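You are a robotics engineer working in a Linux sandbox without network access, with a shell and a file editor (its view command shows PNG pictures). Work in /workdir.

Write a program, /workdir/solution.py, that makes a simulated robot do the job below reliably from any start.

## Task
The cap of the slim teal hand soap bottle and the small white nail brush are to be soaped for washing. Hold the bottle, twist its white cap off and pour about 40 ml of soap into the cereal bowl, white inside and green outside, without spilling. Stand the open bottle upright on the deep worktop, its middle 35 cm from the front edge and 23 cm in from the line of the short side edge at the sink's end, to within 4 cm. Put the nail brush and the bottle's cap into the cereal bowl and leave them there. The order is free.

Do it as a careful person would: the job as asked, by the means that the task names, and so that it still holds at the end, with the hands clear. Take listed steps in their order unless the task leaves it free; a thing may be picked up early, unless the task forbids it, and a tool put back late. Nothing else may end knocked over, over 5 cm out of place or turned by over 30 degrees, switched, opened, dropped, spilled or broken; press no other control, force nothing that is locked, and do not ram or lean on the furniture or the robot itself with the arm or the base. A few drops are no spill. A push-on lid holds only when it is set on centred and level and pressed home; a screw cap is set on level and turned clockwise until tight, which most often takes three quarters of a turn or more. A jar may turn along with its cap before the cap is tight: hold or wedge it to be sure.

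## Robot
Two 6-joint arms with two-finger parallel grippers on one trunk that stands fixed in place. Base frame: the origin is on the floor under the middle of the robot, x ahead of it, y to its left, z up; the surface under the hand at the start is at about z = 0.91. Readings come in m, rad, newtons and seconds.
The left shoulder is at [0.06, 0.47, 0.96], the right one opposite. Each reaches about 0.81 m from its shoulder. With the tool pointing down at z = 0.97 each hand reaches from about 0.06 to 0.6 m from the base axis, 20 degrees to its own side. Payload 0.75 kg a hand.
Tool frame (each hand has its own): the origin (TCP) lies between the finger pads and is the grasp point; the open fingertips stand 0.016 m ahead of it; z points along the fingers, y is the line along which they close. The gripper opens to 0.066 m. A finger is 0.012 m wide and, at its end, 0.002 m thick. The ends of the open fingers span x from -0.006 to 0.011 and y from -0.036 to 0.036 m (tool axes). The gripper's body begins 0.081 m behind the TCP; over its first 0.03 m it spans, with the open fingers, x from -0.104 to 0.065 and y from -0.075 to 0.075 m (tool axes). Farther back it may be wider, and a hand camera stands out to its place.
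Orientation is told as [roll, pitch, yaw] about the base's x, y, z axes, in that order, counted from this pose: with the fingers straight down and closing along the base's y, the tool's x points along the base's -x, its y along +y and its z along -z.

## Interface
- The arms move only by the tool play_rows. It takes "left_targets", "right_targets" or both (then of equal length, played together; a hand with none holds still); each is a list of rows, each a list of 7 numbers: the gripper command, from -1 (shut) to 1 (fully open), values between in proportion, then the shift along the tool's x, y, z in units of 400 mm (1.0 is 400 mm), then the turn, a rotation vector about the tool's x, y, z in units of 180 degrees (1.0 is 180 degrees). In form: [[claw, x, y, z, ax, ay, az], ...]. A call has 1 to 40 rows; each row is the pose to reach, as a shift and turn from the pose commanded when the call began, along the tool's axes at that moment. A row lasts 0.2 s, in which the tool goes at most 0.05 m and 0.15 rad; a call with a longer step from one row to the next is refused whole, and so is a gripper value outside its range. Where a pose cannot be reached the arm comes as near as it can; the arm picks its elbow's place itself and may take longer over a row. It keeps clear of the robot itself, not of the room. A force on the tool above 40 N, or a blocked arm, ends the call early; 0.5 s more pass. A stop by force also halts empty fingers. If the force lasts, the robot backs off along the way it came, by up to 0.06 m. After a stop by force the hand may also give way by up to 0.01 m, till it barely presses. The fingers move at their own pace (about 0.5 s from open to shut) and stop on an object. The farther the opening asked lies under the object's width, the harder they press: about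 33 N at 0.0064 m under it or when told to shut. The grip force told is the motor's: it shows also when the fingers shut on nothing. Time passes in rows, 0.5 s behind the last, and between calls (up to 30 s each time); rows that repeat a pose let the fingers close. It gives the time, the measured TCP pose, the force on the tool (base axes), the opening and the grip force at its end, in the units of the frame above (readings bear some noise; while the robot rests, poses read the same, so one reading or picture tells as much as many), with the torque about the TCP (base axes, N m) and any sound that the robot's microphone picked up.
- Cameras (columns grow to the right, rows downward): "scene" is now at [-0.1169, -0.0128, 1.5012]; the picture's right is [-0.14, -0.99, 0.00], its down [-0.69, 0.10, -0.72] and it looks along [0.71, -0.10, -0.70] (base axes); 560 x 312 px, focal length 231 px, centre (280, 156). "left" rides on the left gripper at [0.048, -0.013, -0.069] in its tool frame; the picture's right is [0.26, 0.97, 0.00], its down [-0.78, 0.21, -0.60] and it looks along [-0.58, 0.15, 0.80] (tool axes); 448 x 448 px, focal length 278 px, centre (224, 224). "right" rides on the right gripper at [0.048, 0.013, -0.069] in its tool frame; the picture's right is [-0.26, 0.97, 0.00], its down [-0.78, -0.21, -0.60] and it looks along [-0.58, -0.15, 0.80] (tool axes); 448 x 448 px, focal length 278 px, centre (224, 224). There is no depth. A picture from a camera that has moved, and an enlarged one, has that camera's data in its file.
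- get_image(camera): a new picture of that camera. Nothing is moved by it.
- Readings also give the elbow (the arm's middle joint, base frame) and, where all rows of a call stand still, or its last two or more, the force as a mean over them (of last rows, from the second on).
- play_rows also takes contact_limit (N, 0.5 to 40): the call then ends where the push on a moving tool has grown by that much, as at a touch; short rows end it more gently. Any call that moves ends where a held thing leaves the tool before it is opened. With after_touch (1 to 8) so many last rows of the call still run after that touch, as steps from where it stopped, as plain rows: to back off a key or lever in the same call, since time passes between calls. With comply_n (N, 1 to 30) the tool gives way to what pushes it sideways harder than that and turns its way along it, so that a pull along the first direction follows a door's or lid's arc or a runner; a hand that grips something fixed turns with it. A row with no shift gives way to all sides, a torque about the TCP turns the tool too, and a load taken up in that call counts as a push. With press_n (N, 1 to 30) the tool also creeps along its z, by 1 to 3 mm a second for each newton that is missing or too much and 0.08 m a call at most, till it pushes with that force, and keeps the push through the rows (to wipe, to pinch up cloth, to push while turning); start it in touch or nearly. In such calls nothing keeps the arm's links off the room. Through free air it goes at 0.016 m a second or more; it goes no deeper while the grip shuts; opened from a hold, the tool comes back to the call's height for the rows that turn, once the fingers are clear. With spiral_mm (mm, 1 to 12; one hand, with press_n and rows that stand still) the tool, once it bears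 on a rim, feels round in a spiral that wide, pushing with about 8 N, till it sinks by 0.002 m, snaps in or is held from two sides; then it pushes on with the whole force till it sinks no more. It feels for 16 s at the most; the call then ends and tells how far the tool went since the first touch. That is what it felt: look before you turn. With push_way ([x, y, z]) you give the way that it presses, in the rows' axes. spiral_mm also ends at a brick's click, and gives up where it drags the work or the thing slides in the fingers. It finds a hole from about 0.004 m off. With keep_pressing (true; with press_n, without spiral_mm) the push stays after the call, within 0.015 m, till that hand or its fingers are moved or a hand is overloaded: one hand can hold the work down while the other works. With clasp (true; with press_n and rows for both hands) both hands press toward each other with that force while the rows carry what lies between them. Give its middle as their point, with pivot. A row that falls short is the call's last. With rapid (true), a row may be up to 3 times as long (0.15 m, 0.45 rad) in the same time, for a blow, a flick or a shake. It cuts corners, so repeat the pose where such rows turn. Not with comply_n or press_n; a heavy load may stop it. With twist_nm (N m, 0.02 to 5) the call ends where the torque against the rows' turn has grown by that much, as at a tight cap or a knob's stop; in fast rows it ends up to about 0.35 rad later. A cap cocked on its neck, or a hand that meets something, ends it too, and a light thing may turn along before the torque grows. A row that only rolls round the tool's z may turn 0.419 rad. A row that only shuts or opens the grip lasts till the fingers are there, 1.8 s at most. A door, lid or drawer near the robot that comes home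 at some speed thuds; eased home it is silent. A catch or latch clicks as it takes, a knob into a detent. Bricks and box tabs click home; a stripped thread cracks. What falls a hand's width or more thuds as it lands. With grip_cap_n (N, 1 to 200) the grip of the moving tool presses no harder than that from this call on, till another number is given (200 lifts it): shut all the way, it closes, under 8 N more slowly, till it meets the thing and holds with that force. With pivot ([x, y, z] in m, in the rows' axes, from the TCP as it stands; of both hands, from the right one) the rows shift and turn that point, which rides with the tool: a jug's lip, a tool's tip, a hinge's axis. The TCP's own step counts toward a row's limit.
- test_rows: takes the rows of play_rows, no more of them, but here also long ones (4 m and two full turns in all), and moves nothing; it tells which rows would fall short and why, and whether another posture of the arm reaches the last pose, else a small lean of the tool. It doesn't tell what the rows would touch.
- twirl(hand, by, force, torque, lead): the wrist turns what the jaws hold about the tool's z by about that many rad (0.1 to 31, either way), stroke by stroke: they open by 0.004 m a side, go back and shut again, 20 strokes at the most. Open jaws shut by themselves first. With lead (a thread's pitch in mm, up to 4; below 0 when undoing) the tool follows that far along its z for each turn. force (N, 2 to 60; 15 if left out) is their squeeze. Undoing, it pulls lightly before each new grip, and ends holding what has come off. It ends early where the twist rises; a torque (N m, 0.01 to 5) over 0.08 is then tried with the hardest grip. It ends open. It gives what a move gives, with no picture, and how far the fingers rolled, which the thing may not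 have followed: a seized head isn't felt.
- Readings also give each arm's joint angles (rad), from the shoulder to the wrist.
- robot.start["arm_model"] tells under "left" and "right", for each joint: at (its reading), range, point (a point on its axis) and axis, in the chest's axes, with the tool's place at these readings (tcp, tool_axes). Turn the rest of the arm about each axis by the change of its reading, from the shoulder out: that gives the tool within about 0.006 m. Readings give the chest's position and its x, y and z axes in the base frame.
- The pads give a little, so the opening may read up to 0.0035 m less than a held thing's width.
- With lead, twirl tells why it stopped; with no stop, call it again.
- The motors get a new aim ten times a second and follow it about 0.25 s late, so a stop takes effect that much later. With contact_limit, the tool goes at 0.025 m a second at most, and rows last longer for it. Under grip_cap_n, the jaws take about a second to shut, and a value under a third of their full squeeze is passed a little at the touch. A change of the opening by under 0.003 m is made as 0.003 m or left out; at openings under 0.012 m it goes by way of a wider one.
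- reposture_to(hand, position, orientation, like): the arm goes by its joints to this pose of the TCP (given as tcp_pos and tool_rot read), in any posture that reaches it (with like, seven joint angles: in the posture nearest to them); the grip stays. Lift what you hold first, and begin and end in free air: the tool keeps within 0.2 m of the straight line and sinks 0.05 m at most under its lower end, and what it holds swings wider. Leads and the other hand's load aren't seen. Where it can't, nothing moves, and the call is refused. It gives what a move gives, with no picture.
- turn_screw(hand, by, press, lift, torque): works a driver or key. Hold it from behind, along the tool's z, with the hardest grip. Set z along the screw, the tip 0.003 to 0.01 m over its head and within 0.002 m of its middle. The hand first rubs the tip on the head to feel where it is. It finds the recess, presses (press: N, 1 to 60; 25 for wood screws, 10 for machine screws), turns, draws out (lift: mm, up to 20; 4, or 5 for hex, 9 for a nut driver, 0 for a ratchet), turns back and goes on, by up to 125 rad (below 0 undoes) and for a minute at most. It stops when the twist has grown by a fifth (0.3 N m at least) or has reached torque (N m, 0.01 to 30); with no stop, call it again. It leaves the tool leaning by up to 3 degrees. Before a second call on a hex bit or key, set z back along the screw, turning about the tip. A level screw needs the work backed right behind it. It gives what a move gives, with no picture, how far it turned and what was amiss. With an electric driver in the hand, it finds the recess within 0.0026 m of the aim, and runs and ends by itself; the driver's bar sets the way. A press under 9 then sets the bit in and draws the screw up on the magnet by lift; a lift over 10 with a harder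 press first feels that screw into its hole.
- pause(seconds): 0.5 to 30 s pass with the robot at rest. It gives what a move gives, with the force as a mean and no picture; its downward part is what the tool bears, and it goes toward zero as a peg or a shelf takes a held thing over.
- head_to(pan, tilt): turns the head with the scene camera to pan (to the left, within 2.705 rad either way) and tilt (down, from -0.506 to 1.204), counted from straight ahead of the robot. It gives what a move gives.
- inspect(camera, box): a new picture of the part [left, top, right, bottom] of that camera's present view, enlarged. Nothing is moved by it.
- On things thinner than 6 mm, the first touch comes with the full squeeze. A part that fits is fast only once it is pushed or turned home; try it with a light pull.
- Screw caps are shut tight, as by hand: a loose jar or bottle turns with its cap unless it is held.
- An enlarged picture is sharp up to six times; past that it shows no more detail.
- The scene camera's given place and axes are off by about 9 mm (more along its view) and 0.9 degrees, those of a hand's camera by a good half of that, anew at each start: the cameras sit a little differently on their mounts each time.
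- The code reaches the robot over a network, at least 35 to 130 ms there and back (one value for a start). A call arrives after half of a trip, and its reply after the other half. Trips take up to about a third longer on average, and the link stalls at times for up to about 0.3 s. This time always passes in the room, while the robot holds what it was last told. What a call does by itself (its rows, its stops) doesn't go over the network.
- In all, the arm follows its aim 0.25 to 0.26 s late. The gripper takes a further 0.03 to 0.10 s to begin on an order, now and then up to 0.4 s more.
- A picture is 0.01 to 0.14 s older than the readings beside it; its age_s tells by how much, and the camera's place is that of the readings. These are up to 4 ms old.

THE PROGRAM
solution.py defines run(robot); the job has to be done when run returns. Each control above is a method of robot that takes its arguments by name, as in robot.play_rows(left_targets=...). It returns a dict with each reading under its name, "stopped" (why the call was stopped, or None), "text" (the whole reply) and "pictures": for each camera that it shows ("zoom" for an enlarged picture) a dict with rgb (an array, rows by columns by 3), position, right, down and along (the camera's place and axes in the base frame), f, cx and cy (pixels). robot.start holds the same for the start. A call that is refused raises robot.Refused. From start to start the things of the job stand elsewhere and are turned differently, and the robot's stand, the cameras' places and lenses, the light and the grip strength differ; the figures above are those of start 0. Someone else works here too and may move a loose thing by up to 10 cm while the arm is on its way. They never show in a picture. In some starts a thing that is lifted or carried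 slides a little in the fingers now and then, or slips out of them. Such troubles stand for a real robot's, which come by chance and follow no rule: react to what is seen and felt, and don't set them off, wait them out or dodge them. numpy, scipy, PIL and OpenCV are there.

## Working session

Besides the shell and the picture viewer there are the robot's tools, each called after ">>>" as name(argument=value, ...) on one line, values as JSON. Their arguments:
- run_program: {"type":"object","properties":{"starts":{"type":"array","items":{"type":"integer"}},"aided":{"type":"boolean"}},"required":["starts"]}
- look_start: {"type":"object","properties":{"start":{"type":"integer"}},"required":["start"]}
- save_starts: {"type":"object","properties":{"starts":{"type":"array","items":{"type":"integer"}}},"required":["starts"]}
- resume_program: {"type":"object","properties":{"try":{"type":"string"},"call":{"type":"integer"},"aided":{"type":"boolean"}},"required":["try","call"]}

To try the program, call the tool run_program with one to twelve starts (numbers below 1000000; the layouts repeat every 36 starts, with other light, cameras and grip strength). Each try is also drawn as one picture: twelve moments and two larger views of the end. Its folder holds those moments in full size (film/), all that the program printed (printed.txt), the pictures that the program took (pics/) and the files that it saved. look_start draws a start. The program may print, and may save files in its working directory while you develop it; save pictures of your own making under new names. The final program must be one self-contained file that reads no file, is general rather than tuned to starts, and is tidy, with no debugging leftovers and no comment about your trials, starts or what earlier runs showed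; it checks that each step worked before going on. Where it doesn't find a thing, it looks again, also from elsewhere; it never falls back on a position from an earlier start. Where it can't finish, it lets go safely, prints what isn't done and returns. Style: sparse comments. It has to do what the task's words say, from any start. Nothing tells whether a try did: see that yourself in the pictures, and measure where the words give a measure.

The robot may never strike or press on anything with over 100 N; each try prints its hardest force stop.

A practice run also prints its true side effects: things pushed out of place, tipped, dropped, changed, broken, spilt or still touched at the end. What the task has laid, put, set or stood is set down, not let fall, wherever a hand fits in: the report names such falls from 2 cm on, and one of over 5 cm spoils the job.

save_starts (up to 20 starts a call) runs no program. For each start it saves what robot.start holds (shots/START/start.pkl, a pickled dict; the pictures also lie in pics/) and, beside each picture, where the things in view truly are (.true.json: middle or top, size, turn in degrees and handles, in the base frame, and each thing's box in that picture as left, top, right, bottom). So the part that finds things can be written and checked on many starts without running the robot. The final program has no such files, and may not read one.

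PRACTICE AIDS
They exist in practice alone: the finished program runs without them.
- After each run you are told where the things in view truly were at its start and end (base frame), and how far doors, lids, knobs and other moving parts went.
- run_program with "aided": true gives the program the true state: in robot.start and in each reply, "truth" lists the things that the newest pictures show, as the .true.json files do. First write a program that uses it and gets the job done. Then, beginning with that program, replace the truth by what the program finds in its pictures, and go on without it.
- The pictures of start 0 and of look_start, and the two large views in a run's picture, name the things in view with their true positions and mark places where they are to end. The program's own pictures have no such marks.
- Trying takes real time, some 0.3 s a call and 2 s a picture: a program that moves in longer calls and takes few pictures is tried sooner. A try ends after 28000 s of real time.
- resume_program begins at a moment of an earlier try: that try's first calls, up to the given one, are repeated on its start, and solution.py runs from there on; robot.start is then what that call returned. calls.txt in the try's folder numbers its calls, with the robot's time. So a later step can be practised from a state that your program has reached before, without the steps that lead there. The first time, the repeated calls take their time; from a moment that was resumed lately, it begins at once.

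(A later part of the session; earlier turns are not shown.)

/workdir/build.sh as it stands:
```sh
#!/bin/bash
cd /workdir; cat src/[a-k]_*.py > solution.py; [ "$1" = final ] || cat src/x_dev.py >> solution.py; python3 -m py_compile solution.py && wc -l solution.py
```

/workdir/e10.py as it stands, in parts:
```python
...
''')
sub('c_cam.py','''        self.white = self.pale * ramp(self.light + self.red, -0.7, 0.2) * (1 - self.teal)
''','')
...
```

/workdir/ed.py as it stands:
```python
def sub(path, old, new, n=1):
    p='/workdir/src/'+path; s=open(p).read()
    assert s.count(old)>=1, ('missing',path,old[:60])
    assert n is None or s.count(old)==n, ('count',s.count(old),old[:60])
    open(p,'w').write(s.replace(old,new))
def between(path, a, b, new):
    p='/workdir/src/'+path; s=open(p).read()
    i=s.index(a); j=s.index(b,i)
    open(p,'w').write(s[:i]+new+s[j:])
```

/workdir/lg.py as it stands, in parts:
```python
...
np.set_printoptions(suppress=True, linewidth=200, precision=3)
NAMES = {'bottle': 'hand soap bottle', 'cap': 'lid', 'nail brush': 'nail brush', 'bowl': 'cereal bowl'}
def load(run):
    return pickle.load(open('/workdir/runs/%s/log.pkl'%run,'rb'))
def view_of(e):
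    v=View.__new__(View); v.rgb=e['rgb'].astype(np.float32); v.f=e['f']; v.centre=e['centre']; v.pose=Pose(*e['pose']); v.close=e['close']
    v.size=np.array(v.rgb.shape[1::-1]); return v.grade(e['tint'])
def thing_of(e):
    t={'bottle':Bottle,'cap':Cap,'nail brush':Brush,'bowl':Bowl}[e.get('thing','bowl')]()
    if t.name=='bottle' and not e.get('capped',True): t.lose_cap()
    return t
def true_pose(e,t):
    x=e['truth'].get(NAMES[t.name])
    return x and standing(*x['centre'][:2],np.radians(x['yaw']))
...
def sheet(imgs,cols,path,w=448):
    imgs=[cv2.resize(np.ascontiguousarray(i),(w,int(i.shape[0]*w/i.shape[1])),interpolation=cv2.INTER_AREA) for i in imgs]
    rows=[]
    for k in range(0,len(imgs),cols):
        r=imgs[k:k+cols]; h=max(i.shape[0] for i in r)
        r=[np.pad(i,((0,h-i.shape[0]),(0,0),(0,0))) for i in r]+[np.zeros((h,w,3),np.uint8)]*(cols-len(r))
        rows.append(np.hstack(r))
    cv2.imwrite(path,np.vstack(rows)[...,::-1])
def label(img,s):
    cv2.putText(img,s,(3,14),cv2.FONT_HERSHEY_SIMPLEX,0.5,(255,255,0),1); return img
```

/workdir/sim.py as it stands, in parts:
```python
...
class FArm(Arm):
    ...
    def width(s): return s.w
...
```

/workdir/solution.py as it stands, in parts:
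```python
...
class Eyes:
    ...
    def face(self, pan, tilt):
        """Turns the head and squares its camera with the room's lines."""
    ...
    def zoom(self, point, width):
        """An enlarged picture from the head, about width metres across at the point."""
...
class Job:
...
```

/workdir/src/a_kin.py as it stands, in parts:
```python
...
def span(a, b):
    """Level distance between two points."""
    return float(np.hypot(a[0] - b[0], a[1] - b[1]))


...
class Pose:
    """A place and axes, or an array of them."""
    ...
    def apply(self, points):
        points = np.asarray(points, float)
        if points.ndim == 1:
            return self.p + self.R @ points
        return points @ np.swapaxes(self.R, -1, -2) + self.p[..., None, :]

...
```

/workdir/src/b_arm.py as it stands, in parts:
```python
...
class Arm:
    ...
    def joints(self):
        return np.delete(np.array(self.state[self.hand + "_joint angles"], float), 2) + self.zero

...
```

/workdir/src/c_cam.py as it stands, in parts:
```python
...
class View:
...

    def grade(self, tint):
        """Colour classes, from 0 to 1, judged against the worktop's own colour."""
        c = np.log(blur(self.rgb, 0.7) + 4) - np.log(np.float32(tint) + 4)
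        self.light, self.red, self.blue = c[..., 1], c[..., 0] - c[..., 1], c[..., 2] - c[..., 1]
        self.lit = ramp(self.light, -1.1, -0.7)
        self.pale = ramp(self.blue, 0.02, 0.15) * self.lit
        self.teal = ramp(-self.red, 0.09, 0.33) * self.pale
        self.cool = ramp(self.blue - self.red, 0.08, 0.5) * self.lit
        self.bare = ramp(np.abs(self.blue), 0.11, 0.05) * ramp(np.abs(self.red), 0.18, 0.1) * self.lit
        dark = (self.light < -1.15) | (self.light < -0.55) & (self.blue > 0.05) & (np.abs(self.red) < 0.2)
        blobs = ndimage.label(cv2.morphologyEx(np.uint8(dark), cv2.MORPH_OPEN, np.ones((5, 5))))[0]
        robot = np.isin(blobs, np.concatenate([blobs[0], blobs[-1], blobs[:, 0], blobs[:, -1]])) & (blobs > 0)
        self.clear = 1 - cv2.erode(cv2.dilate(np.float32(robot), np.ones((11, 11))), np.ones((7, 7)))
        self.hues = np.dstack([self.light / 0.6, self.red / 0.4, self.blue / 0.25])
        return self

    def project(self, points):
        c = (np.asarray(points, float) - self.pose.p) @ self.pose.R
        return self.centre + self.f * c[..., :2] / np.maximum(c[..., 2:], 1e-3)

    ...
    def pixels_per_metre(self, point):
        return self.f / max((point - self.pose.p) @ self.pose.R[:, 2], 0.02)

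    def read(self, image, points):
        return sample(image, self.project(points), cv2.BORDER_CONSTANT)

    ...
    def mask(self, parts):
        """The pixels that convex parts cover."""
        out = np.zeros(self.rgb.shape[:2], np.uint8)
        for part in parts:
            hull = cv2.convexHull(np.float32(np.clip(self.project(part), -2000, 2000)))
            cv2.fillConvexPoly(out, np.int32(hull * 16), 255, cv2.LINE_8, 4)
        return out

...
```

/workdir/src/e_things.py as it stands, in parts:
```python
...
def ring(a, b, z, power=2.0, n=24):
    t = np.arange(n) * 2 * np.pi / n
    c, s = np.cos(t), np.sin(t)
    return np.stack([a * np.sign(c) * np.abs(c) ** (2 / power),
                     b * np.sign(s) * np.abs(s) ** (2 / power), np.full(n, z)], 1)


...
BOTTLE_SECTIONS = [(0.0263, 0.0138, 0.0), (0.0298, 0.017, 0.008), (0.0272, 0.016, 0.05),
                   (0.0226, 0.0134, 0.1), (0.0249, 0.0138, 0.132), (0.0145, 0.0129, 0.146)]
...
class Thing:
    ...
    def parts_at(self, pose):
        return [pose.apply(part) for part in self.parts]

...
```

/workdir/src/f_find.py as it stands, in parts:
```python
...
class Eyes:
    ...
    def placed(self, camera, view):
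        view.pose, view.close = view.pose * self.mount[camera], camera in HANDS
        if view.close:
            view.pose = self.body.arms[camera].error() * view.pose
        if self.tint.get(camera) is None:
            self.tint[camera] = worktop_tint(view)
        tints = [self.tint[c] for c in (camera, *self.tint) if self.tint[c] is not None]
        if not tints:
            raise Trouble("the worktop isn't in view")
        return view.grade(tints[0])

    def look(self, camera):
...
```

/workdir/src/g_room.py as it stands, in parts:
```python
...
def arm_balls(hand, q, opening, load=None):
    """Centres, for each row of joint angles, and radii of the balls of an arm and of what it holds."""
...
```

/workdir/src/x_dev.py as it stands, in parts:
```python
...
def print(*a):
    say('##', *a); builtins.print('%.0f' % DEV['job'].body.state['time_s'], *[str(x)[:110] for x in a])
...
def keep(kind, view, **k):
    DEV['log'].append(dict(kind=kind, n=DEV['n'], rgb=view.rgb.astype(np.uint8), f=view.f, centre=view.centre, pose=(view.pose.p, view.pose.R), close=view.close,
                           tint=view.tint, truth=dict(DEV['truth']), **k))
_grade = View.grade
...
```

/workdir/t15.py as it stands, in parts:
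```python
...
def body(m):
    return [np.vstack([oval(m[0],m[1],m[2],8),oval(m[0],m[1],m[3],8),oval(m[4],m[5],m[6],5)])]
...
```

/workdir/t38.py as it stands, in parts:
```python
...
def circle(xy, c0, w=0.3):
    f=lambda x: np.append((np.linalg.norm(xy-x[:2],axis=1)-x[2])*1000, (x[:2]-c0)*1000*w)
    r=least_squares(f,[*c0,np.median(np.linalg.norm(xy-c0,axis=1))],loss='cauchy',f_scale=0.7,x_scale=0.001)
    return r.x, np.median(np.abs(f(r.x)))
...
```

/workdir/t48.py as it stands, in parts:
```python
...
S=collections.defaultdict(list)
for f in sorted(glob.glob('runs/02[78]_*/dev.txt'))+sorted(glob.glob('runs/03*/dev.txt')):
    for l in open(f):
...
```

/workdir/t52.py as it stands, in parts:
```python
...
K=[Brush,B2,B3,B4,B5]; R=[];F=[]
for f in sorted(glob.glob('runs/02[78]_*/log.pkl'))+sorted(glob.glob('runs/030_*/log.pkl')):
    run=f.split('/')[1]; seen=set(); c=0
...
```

View /workdir/v/a.png

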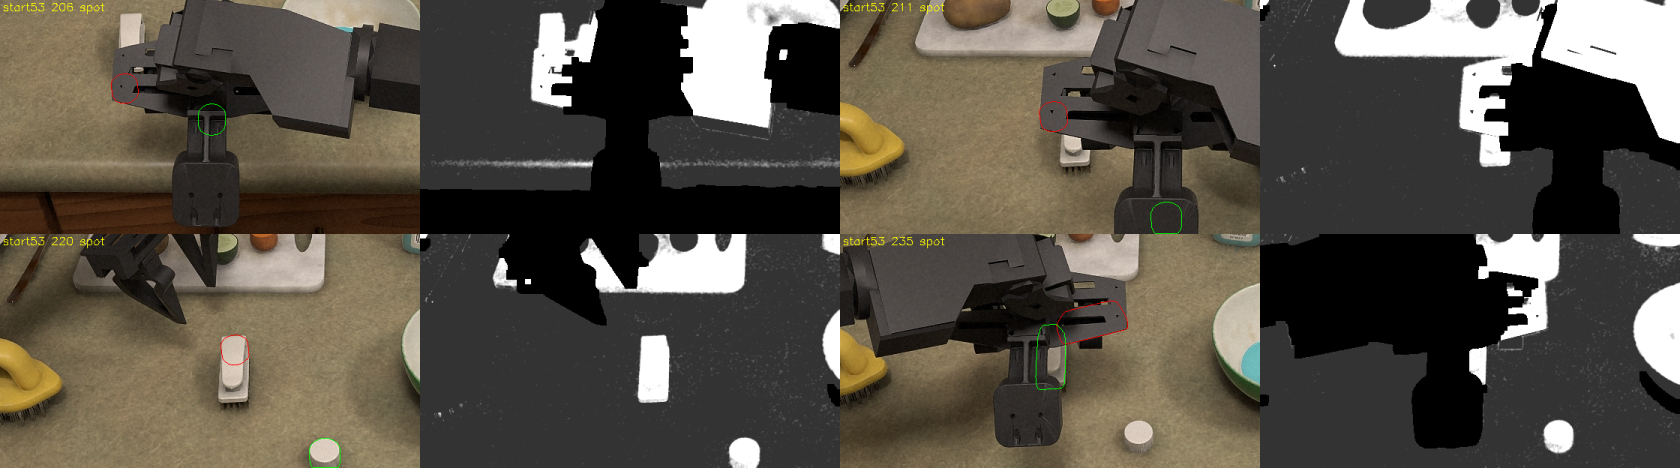

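```bash
cd /workdir; cat > t53.py <<'EOF'
from lg import *
import collections
L=load('031_start53')
for n,pts in ((206,[(120,65),(300,80),(135,30)]),(211,[(215,90),(340,30)]),(235,[(265,80),(150,50)])):
    e=[e for e in L if e['n']==n][-1]; v=view_of(e); s=v.size[0]/420
    print(n,v.size,[(round(float(v.light[int(y*s),int(x*s)]),2),round(float(v.red[int(y*s),int(x*s)]),2),round(float(v.blue[int(y*s),int(x*s)]),2)) for x,y in pts])
S=collections.defaultdict(list)
for r in sorted(glob.glob('runs/02[78]_*')+glob.glob('runs/03*')):
    try: L=load(r[5:])
    except Exception: continue
    for e in L:
        if e['kind']=='spot' and e['ok'] and e['thing'] in('cap','nail brush'):
            t=thing_of(e); T=true_pose(e,t)
            if T and span(T.p,e['fit'][0])<.012:
                v=view_of(e); m=cv2.erode(v.mask(t.parts_at(Pose(*e['fit']))),np.ones((5,5)))>0
                m&=(v.clear>0)&(v.pale>.5)
                if m.sum()>30: S[e['thing'],e['close']].append((*np.percentile(v.light[m],[15,50]),r[5:],e['n']))
for k,x in S.items():
    x.sort(key=lambda a:a[1]); print(k,len(x),'median pct',np.percentile([a[1] for a in x],[0,5,25,50]),'p15',np.percentile([a[0] for a in x],[0,5,25,50]),[a[2:] for a in x[:3]])
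EOF
export OMP_NUM_THREADS=1; python3 t53.py
```

```text
206 [560 312] [(-0.57, -0.05, 0.24), (-0.46, -0.05, 0.24), (0.36, -0.04, 0.2)]
211 [560 312] [(-0.56, -0.06, 0.24), (-0.35, -0.04, 0.24)]
235 [560 312] [(-0.53, -0.04, 0.26), (-1.57, -0.05, 0.18)]
('nail brush', True) 132 median pct [-0.308 -0.102  0.063  0.192] p15 [-0.623 -0.448 -0.306 -0.123] [('030_start41', 240), ('030_start36', 240), ('030_start41', 241)]
('nail brush', False) 9 median pct [-0.164 -0.082  0.143  0.17 ] p15 [-0.465 -0.415 -0.244 -0.214] [('031_start54', 278), ('031_start56', 227), ('028_start15', 94)]
('cap', True) 54 median pct [-0.406 -0.207  0.139  0.223] p15 [-0.666 -0.602 -0.346 -0.039] [('028_start22', 202), ('030_start37', 241), ('028_start31', 204)]
```

```bash
cd /workdir; cat > /tmp/e.py <<'EOF'
import sys; sys.path.insert(0,'/workdir')
from ed import *
sub('c_cam.py', '''    def grade(self, tint):
        """Colour classes, from 0 to 1, judged against the worktop's own colour."""
''', '''    def grade(self, tint, arms=()):
        """Colour classes, from 0 to 1, against the worktop's own colour. Where the arms are, lighter grey is robot."""
''')
sub('c_cam.py', '''        dark = (self.light < -1.15) | (self.light < -0.55) & (self.blue > 0.05) & (np.abs(self.red) < 0.2)
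''', '''        lightest = np.full(self.light.shape, -0.55, np.float32)
        for centre, radius in arms:
            middle = np.int32(np.clip(self.project(centre), -9999, 9999)).tolist()
            cv2.circle(lightest, middle, int((radius + 0.012) * self.pixels_per_metre(centre)), -0.2, -1)
        dark = (self.light < -1.15) | (self.light < lightest) & (self.blue > 0.05) & (np.abs(self.red) < 0.2)
''')
sub('f_find.py', '''        return view.grade(tints[0])
''', '''        arms = [arm_balls(hand, arm.joints(), arm.width()) for hand, arm in self.body.arms.items() if not view.close]
        return view.grade(tints[0], [ball for centres, radii in arms for ball in zip(centres[0], radii)])
''')
sub('x_dev.py', '''def grade(self, tint):
    self.tint = tint; return _grade(self, tint)''', '''def grade(self, tint, arms=()):
    self.tint, self.arms = tint, arms; return _grade(self, tint, arms)''')
sub('x_dev.py', "tint=view.tint, truth", "tint=view.tint, arms=view.arms, truth")
EOF
python3 /tmp/e.py; sed -i "s/return v.grade(e\['tint'\])/return v.grade(e['tint'],e.get('arms',()))/" lg.py; ./build.sh; awk 'length>120{print FILENAME": "FNR": "length}' src/[a-k]_*; grep "zero" runs/031_start53/dev.txt; grep "errors" runs/031_start53/dev.txt; sed -n 200,212p runs/031_start53/calls.txt | cut -c1-200; ls runs/031_start53/pics | tail -5
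```

```text
2226 solution.py
[ 25  23.3]    zero left [-0.1  0.   0.   0.2 -1.4  4.2] mount [-1.6  3.2 -3.7]
[ 39  44.7]    zero right [-1.1 -0.2 -0.2  3.4  1.9  0.1] mount [-1.7 -7.1 -1.3]
[ 14   5.8]    errors corner [17. -4.] bowl err [14. -5.] yaw 0 bottle err [12. -8.] yaw 0 nail brush err [16. -7.] yaw -0 head [ 2.   0.6 10.9]
[ 49  64.8]    errors corner [5. 2.] bowl err [1. 1.] yaw 0 bottle err [-0. -1.] yaw 0 nail brush err [ 3. -1.] yaw -0 head [-4.3  9.1  1.7]
200 266.9 s play_rows
201 267.1 s inspect
202 267.2 s get_image
203 268.2 s play_rows
204 269.1 s play_rows
205 269.2 s inspect
206 269.3 s inspect
207 271.0 s play_rows
208 271.1 s inspect
209 271.3 s inspect
210 271.4 s inspect
211 271.6 s inspect
212 271.7 s inspect
388_scene.png
390_right.json
390_right.png
391_zoom.json
391_zoom.png
```

```bash
cd /workdir; cat src/[a-k]_*.py > solution.py; cat >> solution.py <<'EOF'
def run(robot):
    st = robot.pause(seconds=0.5); robot.start.update(st)
    job = Job(robot)
    job.arms['left'].zero = np.radians([-0.1,0,0,0.2,-1.4,4.2]); job.arms['right'].zero = np.radians([-1.1,-0.2,-0.2,3.4,1.9,0.1])
    e = job.eyes; e.tint['scene'] = None
    e.face(0.0, 0.75); e.mount['scene'] = Pose(np.array([-4.3, 9.1, 1.7]) / 1000, e.mount['scene'].R)
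    out = []
    for p, w in (([0.33, 0.03, 0.92], 0.42), ([0.42, 0.1, 0.92], 0.42), ([0.45, 0.0, 0.92], 0.95)):
        v = e.zoom(np.array(p), w); im = v.rgb.copy()
        for h, a in job.arms.items():
            c, r = arm_balls(h, a.joints(), a.width())
            for ci, ri in zip(c[0], r):
                cv2.circle(im, np.int32(np.clip(v.project(ci), -9999, 9999)).tolist(), int(abs(ri) * v.pixels_per_metre(ci)), (255, 0, 0), 1)
        out.append(np.vstack([im, np.dstack([v.clear * (0.2 + 0.8 * v.pale) * 255] * 3)]))
    cv2.imwrite('mask.png', np.hstack(out)[..., ::-1])
EOF
```

```text
(no output)
```

>>> resume_program(try="031_start53", call=208, aided=true)

```text
start 53: the program ran to its end; ended at 274 s after 6 calls; force stops 0; side effects: none; picture: runs/032_start53/film.png
truly, at the start (base frame, m): hand soap bottle middle [0.559, -0.084, 0.991], turned 173.0 degrees; cereal bowl middle [0.384, -0.129, 0.944], turned 18.0 degrees; deep worktop top [0.64, 0.32, 0.91], turned -90.0 degrees; nail brush middle [0.398, 0.104, 0.929], turned 4.0 degrees; lid middle [0.559, -0.084, 1.068], turned 173.0 degrees; mug middle [0.37, 0.482, 0.957], turned -90.0 degrees; scrubbing brush middle [0.37, 0.343, 0.952], turned -90.0 degrees; mug middle [0.37, 0.632, 0.957], turned -90.0 degrees; side plate middle [0.613, 0.49, 0.92], turned -90.0 degrees; tumbler middle [0.37, 0.8, 0.956], turned -90.0 degrees; potato middle [0.585, 0.235, 0.939], turned -70.0 degrees; spoon middle [0.605, 0.347, 0.919], turned -10.0 degrees
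truly, at the end (base frame, m): hand soap bottle middle [0.611, -0.1, 0.991], turned -101.0 degrees; cereal bowl middle [0.384, -0.129, 0.944], turned 18.0 degrees; deep worktop top [0.64, 0.32, 0.91], turned -90.0 degrees; nail brush middle [0.398, 0.104, 0.929], turned 4.0 degrees; lid middle [0.308, 0.015, 0.917], turned -173.0 degrees; mug middle [0.37, 0.482, 0.957], turned -90.0 degrees; scrubbing brush middle [0.37, 0.343, 0.952], turned -90.0 degrees; mug middle [0.37, 0.632, 0.957], turned -90.0 degrees; cucumber end middle [0.575, 0.135, 0.933], turned -90.0 degrees; carrot top middle [0.6, 0.09, 0.933], turned -90.0 degrees; cutlery drawer middle [0.469, -0.047, 0.758], slid to 0.0 (shut 0.0, open 0.42); side plate middle [0.613, 0.49, 0.92], turned -90.0 degrees; potato middle [0.585, 0.235, 0.939], turned -70.0 degrees; tumbler middle [0.37, 0.8, 0.956], turned -90.0 degrees; plastic board middle [0.63, 0.16, 0.915], turned -90.0 degrees; squeezed lime half middle [0.65, 0.125, 0.932], turned -90.0 degrees
truly, parts that move: wide utensil drawer slides from 0 (shut) to 420 (open) mm: 0 at the start, 0 to 0 on the way, 0 at the end; soap pump slides from 0 (shut) to 13 (open) mm: -0 at the start, -0 to -0 on the way, -0 at the end; kettle lid turns from 0 (shut) to 82 (open) degrees: -0 at the start, -0 to -0 on the way, -0 at the end; cutlery drawer slides from 0 (shut) to 420 (open) mm: 0 at the start, 0 to 0 on the way, 0 at the end; towel drawer slides from 0 (shut) to 420 (open) mm: 0 at the start, 0 to 0 on the way, 0 at the end
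[ WARN:0@772.589] global loadsave.cpp:1063 imwrite_ Unsupported depth image for selected encoder is fallbacked to CV_8U.
```

```bash
cd /workdir; ./build.sh
```

```text
2226 solution.py
```

View /workdir/runs/032_start53/mask.png

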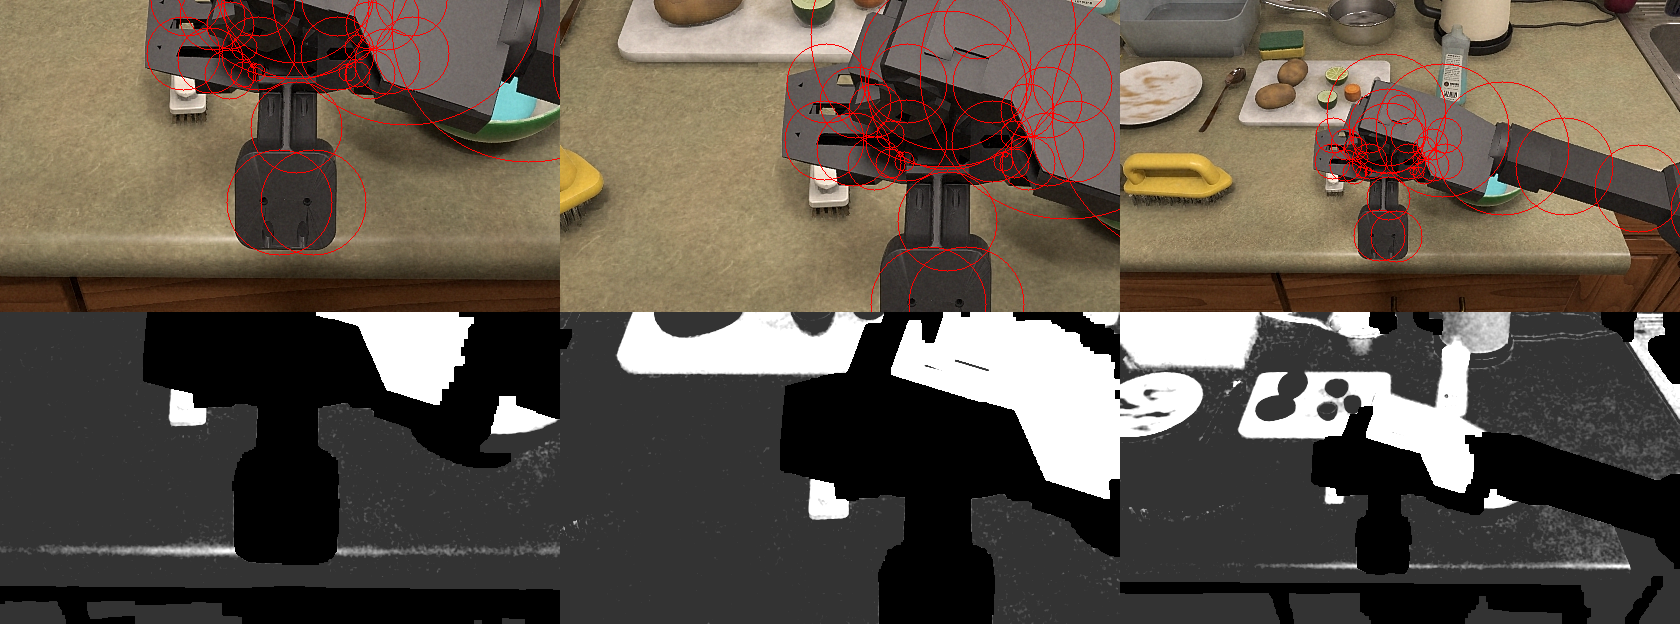

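```bash
cd /workdir; python3 -c "
import cv2,numpy as np
a=cv2.imread('runs/032_start53/mask.png')[...,::-1].astype(float)
print(a[60:70,1060:1070].mean((0,1)),a[40:50,455:465].mean((0,1)),a[230:240,650:660].mean((0,1)),a[100:106,175:200].mean((0,1)))
"; python3 -c "
from lg import *
L=load('031_start53'); e=[e for e in L if e['n']==211][-1]; print(e['tint'], e['rgb'][35:45,450:460].mean((0,1)), e['rgb'][280:290,200:210].mean((0,1)))
for r in sorted(glob.glob('runs/031*')):
    L=load(r[5:]); print(r[5:],[np.round(e['tint']) for e in L if not e['close']][0])
"
```

```text
[125.16 107.78 104.68] [115.06 108.28 105.26] [150.8  135.99 100.86] [187.28       174.78666667 160.44      ]
[154.784 138.85  104.409] [103.18  96.8   93.68] [131.79 116.48  86.44]
031_start40 [132. 120.  87.]
031_start42 [147. 140. 105.]
031_start44 [166. 162. 125.]
031_start48 [170. 159. 120.]
031_start51 [148. 136.  98.]
031_start52 [142. 139. 108.]
031_start53 [155. 139. 104.]
031_start54 [163. 153. 114.]
031_start55 [140. 122.  83.]
031_start56 [135. 129. 101.]
031_start58 [133. 131. 103.]
031_start59 [142. 132.  96.]
```

```bash
cd /workdir; cat > /tmp/e.py <<'EOF'
import sys; sys.path.insert(0,'/workdir')
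from ed import *
sub('c_cam.py', '''        for centre, radius in arms:
            middle = np.int32(np.clip(self.project(centre), -9999, 9999)).tolist()
            cv2.circle(lightest, middle, int((radius + 0.012) * self.pixels_per_metre(centre)), -0.2, -1)
''', '''        for (margin, limit), (centre, radius) in product(((0.012, -0.2), (-0.006, 0.0)), arms):
            middle = np.int32(np.clip(self.project(centre), -9999, 9999)).tolist()
            cv2.circle(lightest, middle, int(max(radius + margin, 0) * self.pixels_per_metre(centre)), limit, -1)
''')
EOF
python3 /tmp/e.py; ./build.sh; awk 'length>120{print FILENAME": "FNR": "length}' src/[a-k]_*; grep -h "gauge" runs/031_start58/dev.txt runs/031_start44/dev.txt runs/031_start54/dev.txt | cut -c1-80; cat t36.py
```

```text
2226 solution.py
[133 163.1]    gauge 0.0 dip 0.0 rim 0.92 z -0.5
[136 167.4]    gauge 0.0 dip 69.0 rim 0.95 z -0.7
[138 170.3]    gauge 0.0 dip 71.0 rim 0.97 z -0.8
[140 173.1]    gauge 0.0 dip 73.0 rim 0.98 z -0.9
[142 176.1]    gauge 0.0 dip 75.0 rim 0.98 z -1.1
[144 178.9]    gauge 0.0 dip 77.0 rim 0.98 z -1.3
[146 181.8]    gauge 0.0 dip 79.0 rim 0.98 z -1.4
[148 184.7]    gauge 1.1 dip 81.0 rim 0.99 z -1.7
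[150 187.6]    gauge 6.1 dip 82.6 rim 0.98 z -1.6
[152 190.4]    gauge 6.2 dip 83.5 rim 0.99 z -1.7
[154 193.3]    gauge 13.0 dip 84.3 rim 0.99 z -1.8
[156 196.2]    gauge 19.1 dip 84.9 rim 0.99 z -2.0
[158 199.1]    gauge 19.6 dip 85.4 rim 0.99 z -1.6
[160 202.0]    gauge 31.8 dip 85.8 rim 0.98 z -1.7
[162 204.9]    gauge 33.0 dip 86.1 rim 0.98 z -2.1
[164 207.8]    gauge 36.6 dip 86.3 rim 1.00 z -2.0
[166 210.7]    gauge 53.3 dip 86.6 rim 0.97 z -1.8
[169 214.5]    gauge 48.5 dip 86.6 rim 0.96 z -0.7
[125 162.9]    gauge 0.0 dip 0.0 rim 1.00 z -0.0
[128 167.3]    gauge 0.0 dip 69.0 rim 1.00 z 0.0
[130 170.3]    gauge 0.0 dip 71.0 rim 1.00 z -0.0
[132 173.2]    gauge 0.0 dip 73.0 rim 1.00 z -0.1
[134 176.2]    gauge 0.0 dip 75.0 rim 1.00 z 0.0
[136 179.2]    gauge 0.0 dip 77.0 rim 1.00 z 0.0
[138 182.2]    gauge 0.0 dip 79.0 rim 1.00 z -0.1
[140 185.1]    gauge 0.0 dip 81.0 rim 1.00 z 0.0
[142 188.1]    gauge 2.2 dip 83.0 rim 1.00 z -0.1
[144 191.0]    gauge 6.7 dip 84.0 rim 1.00 z -0.2
[146 194.0]    gauge 11.4 dip 84.8 rim 1.00 z -0.1
[148 197.0]    gauge 15.5 dip 85.5 rim 1.00 z -0.2
[150 199.9]    gauge 19.6 dip 86.0 rim 1.00 z -0.3
[152 202.9]    gauge 25.3 dip 86.5 rim 1.00 z -0.3
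[154 206.0]    gauge 31.3 dip 86.8 rim 1.00 z -0.3
[156 209.1]    gauge 35.3 dip 87.0 rim 0.99 z -0.3
[158 212.1]    gauge 52.2 dip 87.3 rim 0.99 z -0.1
[161 216.1]    gauge 47.2 dip 87.3 rim 1.00 z 0.0
[121 153.8]    gauge 0.0 dip 0.0 rim 0.93 z -1.1
[124 158.1]    gauge 0.0 dip 69.0 rim 0.90 z -1.4
[126 160.9]    gauge 0.0 dip 71.0 rim 0.90 z -1.5
[128 163.8]    gauge 0.0 dip 73.0 rim 0.90 z -1.6
[130 166.7]    gauge 0.0 dip 75.0 rim 0.91 z -1.5
[132 169.5]    gauge 0.0 dip 77.0 rim 0.91 z -1.5
[134 172.4]    gauge 0.0 dip 79.0 rim 0.92 z -1.6
[136 175.3]    gauge 0.0 dip 81.0 rim 0.90 z -1.5
[138 178.2]    gauge 0.0 dip 83.0 rim 0.89 z -1.2
[140 181.0]    gauge 6.2 dip 85.0 rim 0.92 z -1.2
[142 183.9]    gauge 11.3 dip 85.8 rim 0.98 z -1.0
[144 186.8]    gauge 13.2 dip 86.5 rim 0.98 z -1.1
[146 189.6]    gauge 21.0 dip 87.1 rim 0.98 z -0.8
[148 192.6]    gauge 25.0 dip 87.5 rim 0.97 z -1.0
[150 195.5]    gauge 40.9 dip 87.8 rim 0.97 z -0.9
[153 199.4]    gauge 37.5 dip 87.8 rim 1.00 z -0.9
from t35 import *
ims=[]
for run in sys.argv[1:]:
    for e in load(run):
        if e['kind']=='level': ims.append(strip(e,run[9:]+e['tag'][:3]))
sheet(ims,8,'v/a.png',w=240)
```

```bash
cd /workdir; cat t35.py; python3 t36.py 031_start58 031_start44 031_start54 031_start53
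```

```text
from lg import *
ims=[]
def strip(e,tag):
    v=view_of(e); P=Pose(*e['fit'])
    d=unit((P.p-v.pose.p)*[1,1,0]); r=np.cross(d,UP)
    a,z=np.meshgrid(np.linspace(-.03,.03,240),np.linspace(.17,-.02,760))
    im=v.read(v.rgb,P.p+a[...,None]*r+z[...,None]*UP); lo,hi=np.percentile(im[100:700,70:170],[1,99.5])
    im=np.uint8(np.clip((im-lo*.8)/(hi-lo*.8),0,1)*255).copy()
    for k in range(0,17): y=int((.17-k/100)/.19*760); cv2.line(im,(0,y),(24,y),(255,0,0),1); cv2.line(im,(216,y),(240,y),(255,0,0),1); cv2.putText(im,str(k),(25,y+4),0,.4,(255,0,0),1)
    return label(im,tag+' el%.0f az%.0f'%(np.degrees(np.arcsin(-unit(P.p+.06*UP-v.pose.p)[2])),np.degrees(wrap(bearing(d)-P.yaw(),np.pi))))
if __name__=='__main__':
  for run in ['023_start0','023_start3']:
    for e in load(run):
        if e['kind']=='level': ims.append(strip(e,run[9:]+e['tag'][:3]))
  sheet(ims,8,'v/a.png',w=240)
```

View /workdir/v/a.png

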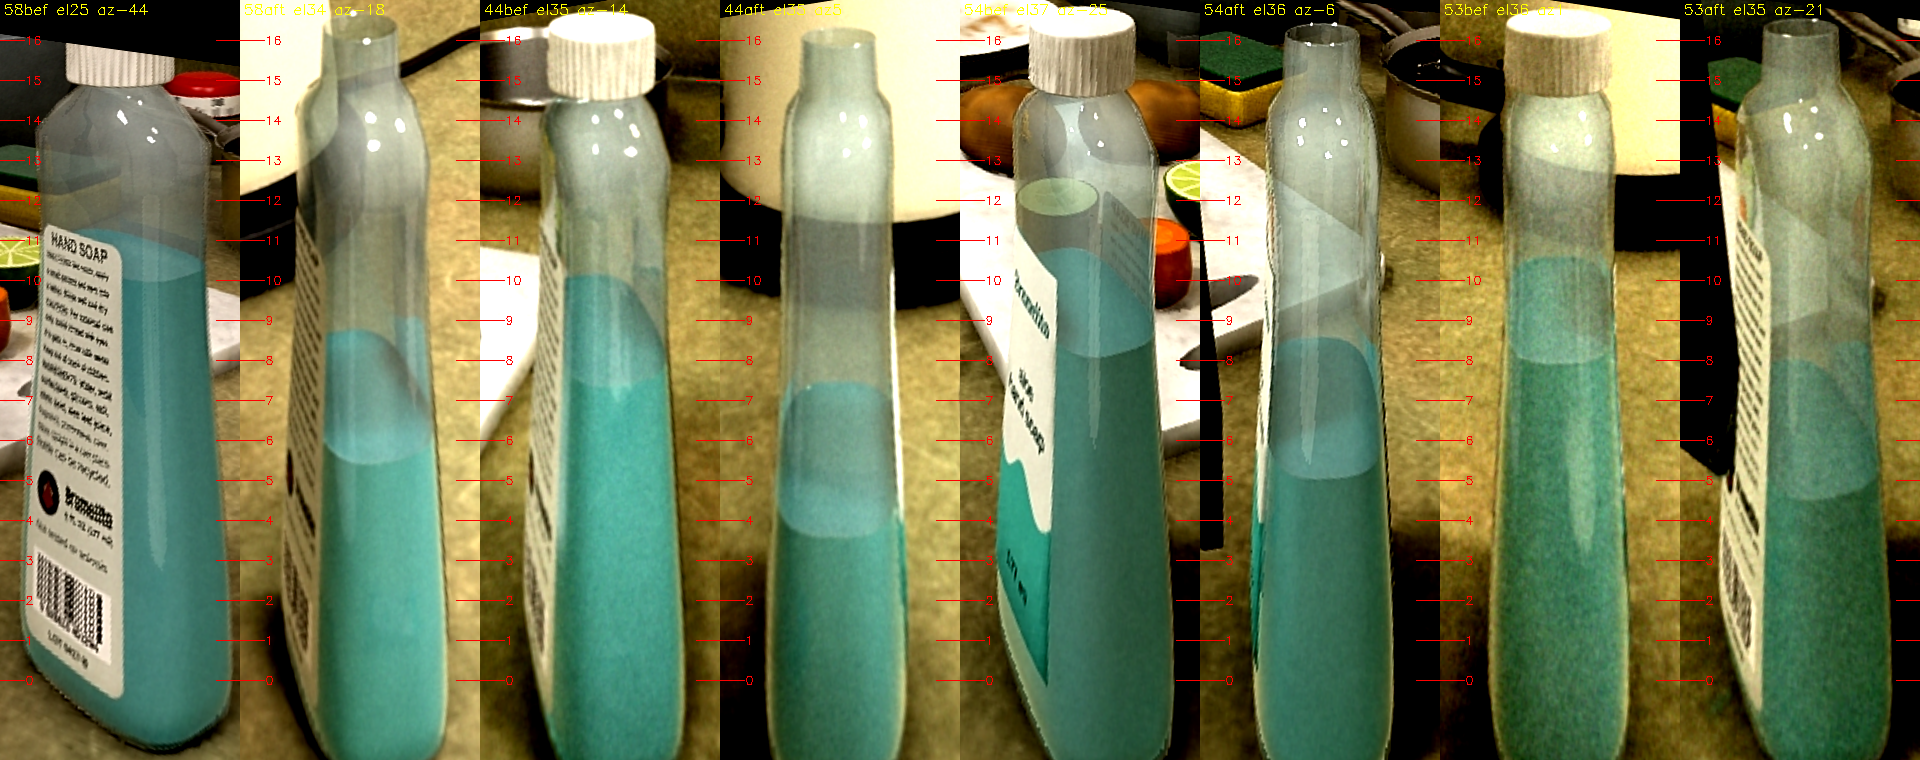

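```bash
cd /workdir; python3 t36.py 031_start40 031_start42 031_start48 031_start51; cp v/a.png v/b.png; python3 t36.py 031_start52 031_start55 031_start56 031_start59; python3 -c "
from lg import *
L=load('031_start58'); print(L[-1]['truth']['cereal bowl'], L[-1]['truth']['hand soap bottle'])"
```

```text
{'name': 'cereal bowl', 'centre': [0.363, -0.198, 0.944], 'size': [0.15, 0.148, 0.068], 'yaw': 19.0, 'tilt': 0, 'foot_top_z': [0.91, 0.978], 'n': 278} {'name': 'hand soap bottle', 'centre': [0.604, -0.099, 0.991], 'size': [0.06, 0.033, 0.162], 'yaw': 160.0, 'tilt': 0, 'foot_top_z': [0.91, 1.072], 'n': 278}
```

View /workdir/v/b.png

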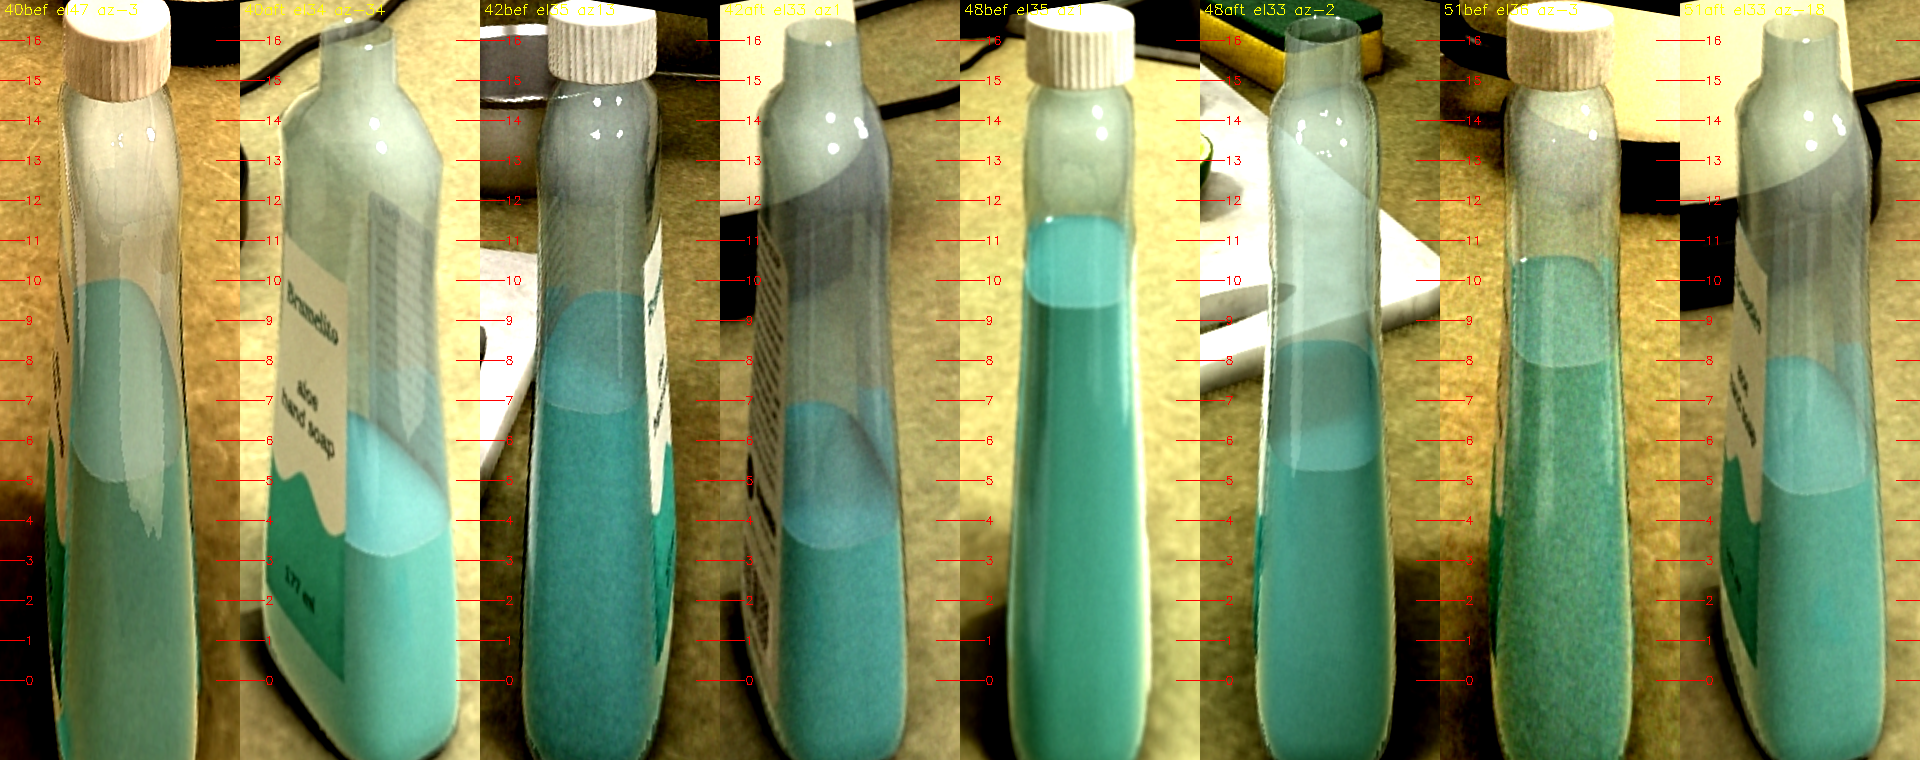

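View /workdir/v/a.png

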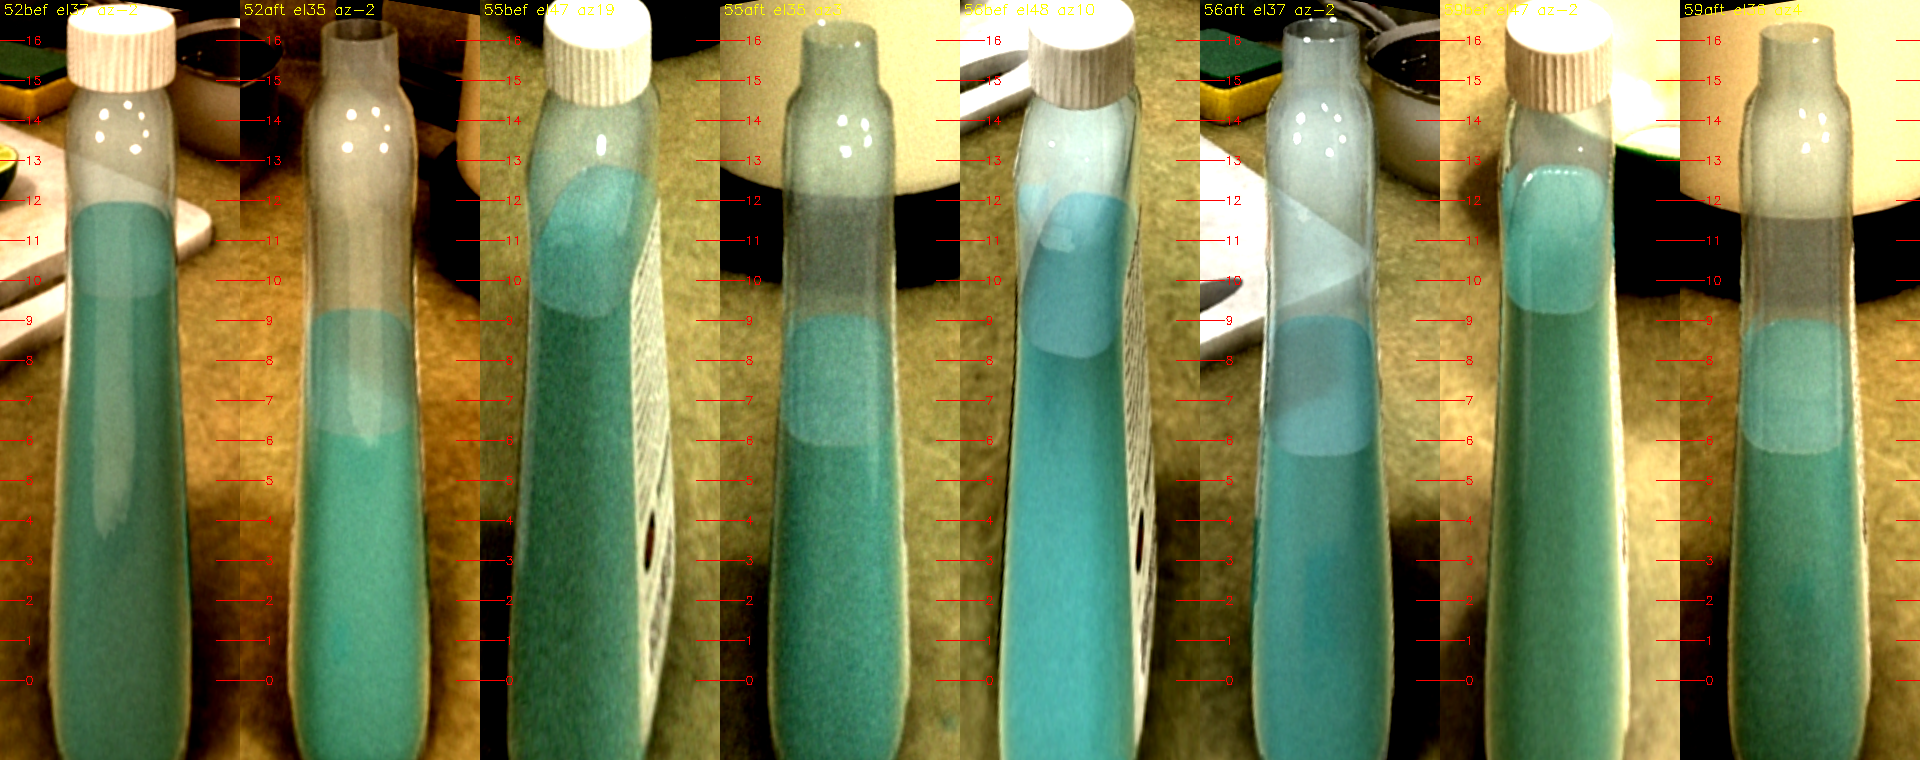

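```bash
cd /workdir; cat > t54.py <<'EOF'
from lg import *
ims=[]
for run,tag,z in (('48','before',10.45),('59','before',11.0),('51','before',9.22),('59','after',7.33),('56','after',7.35),('48','after',6.88),('44','after',5.5),('40','before',7.5)):
    e=[e for e in load('031_start'+run) if e['kind']=='level' and e['tag']==tag][0]
    v=view_of(e); P=Pose(*e['fit'])
    b,a=np.meshgrid(np.linspace(.024,-.024,240),np.linspace(.04,-.04,400))
    im=v.read(v.rgb,P.apply(np.stack([a,b,0*a+z/100],-1).reshape(-1,3)).reshape(400,240,3)); lo,hi=np.percentile(im[60:340,60:180],[1,99.5])
    im=np.uint8(np.clip((im-lo*.8)/(hi-lo*.8),0,1)*255).copy()
    for k in range(0,400,25): cv2.line(im,(0,k),(8,k),(255,0,0)); 
    for k in range(20,240,25): cv2.line(im,(k,392),(k,400),(255,0,0))
    A=np.interp(z/100,[s[2] for s in BOTTLE_SECTIONS],[s[0] for s in BOTTLE_SECTIONS]); B=np.interp(z/100,[s[2] for s in BOTTLE_SECTIONS],[s[1] for s in BOTTLE_SECTIONS])
    r=ring(A,B,0,3.0,60)
    for x,y,_ in r: cv2.circle(im,(int(120-y*5000),int(200-x*5000)),1,(255,0,255),-1)
    ims.append(label(im,'%s z%.1f %.1f'%(run,z,3.533*A*B*1e4)))
sheet(ims,8,'v/a.png',w=240)
EOF
python3 t54.py
```

```text
(no output)
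```

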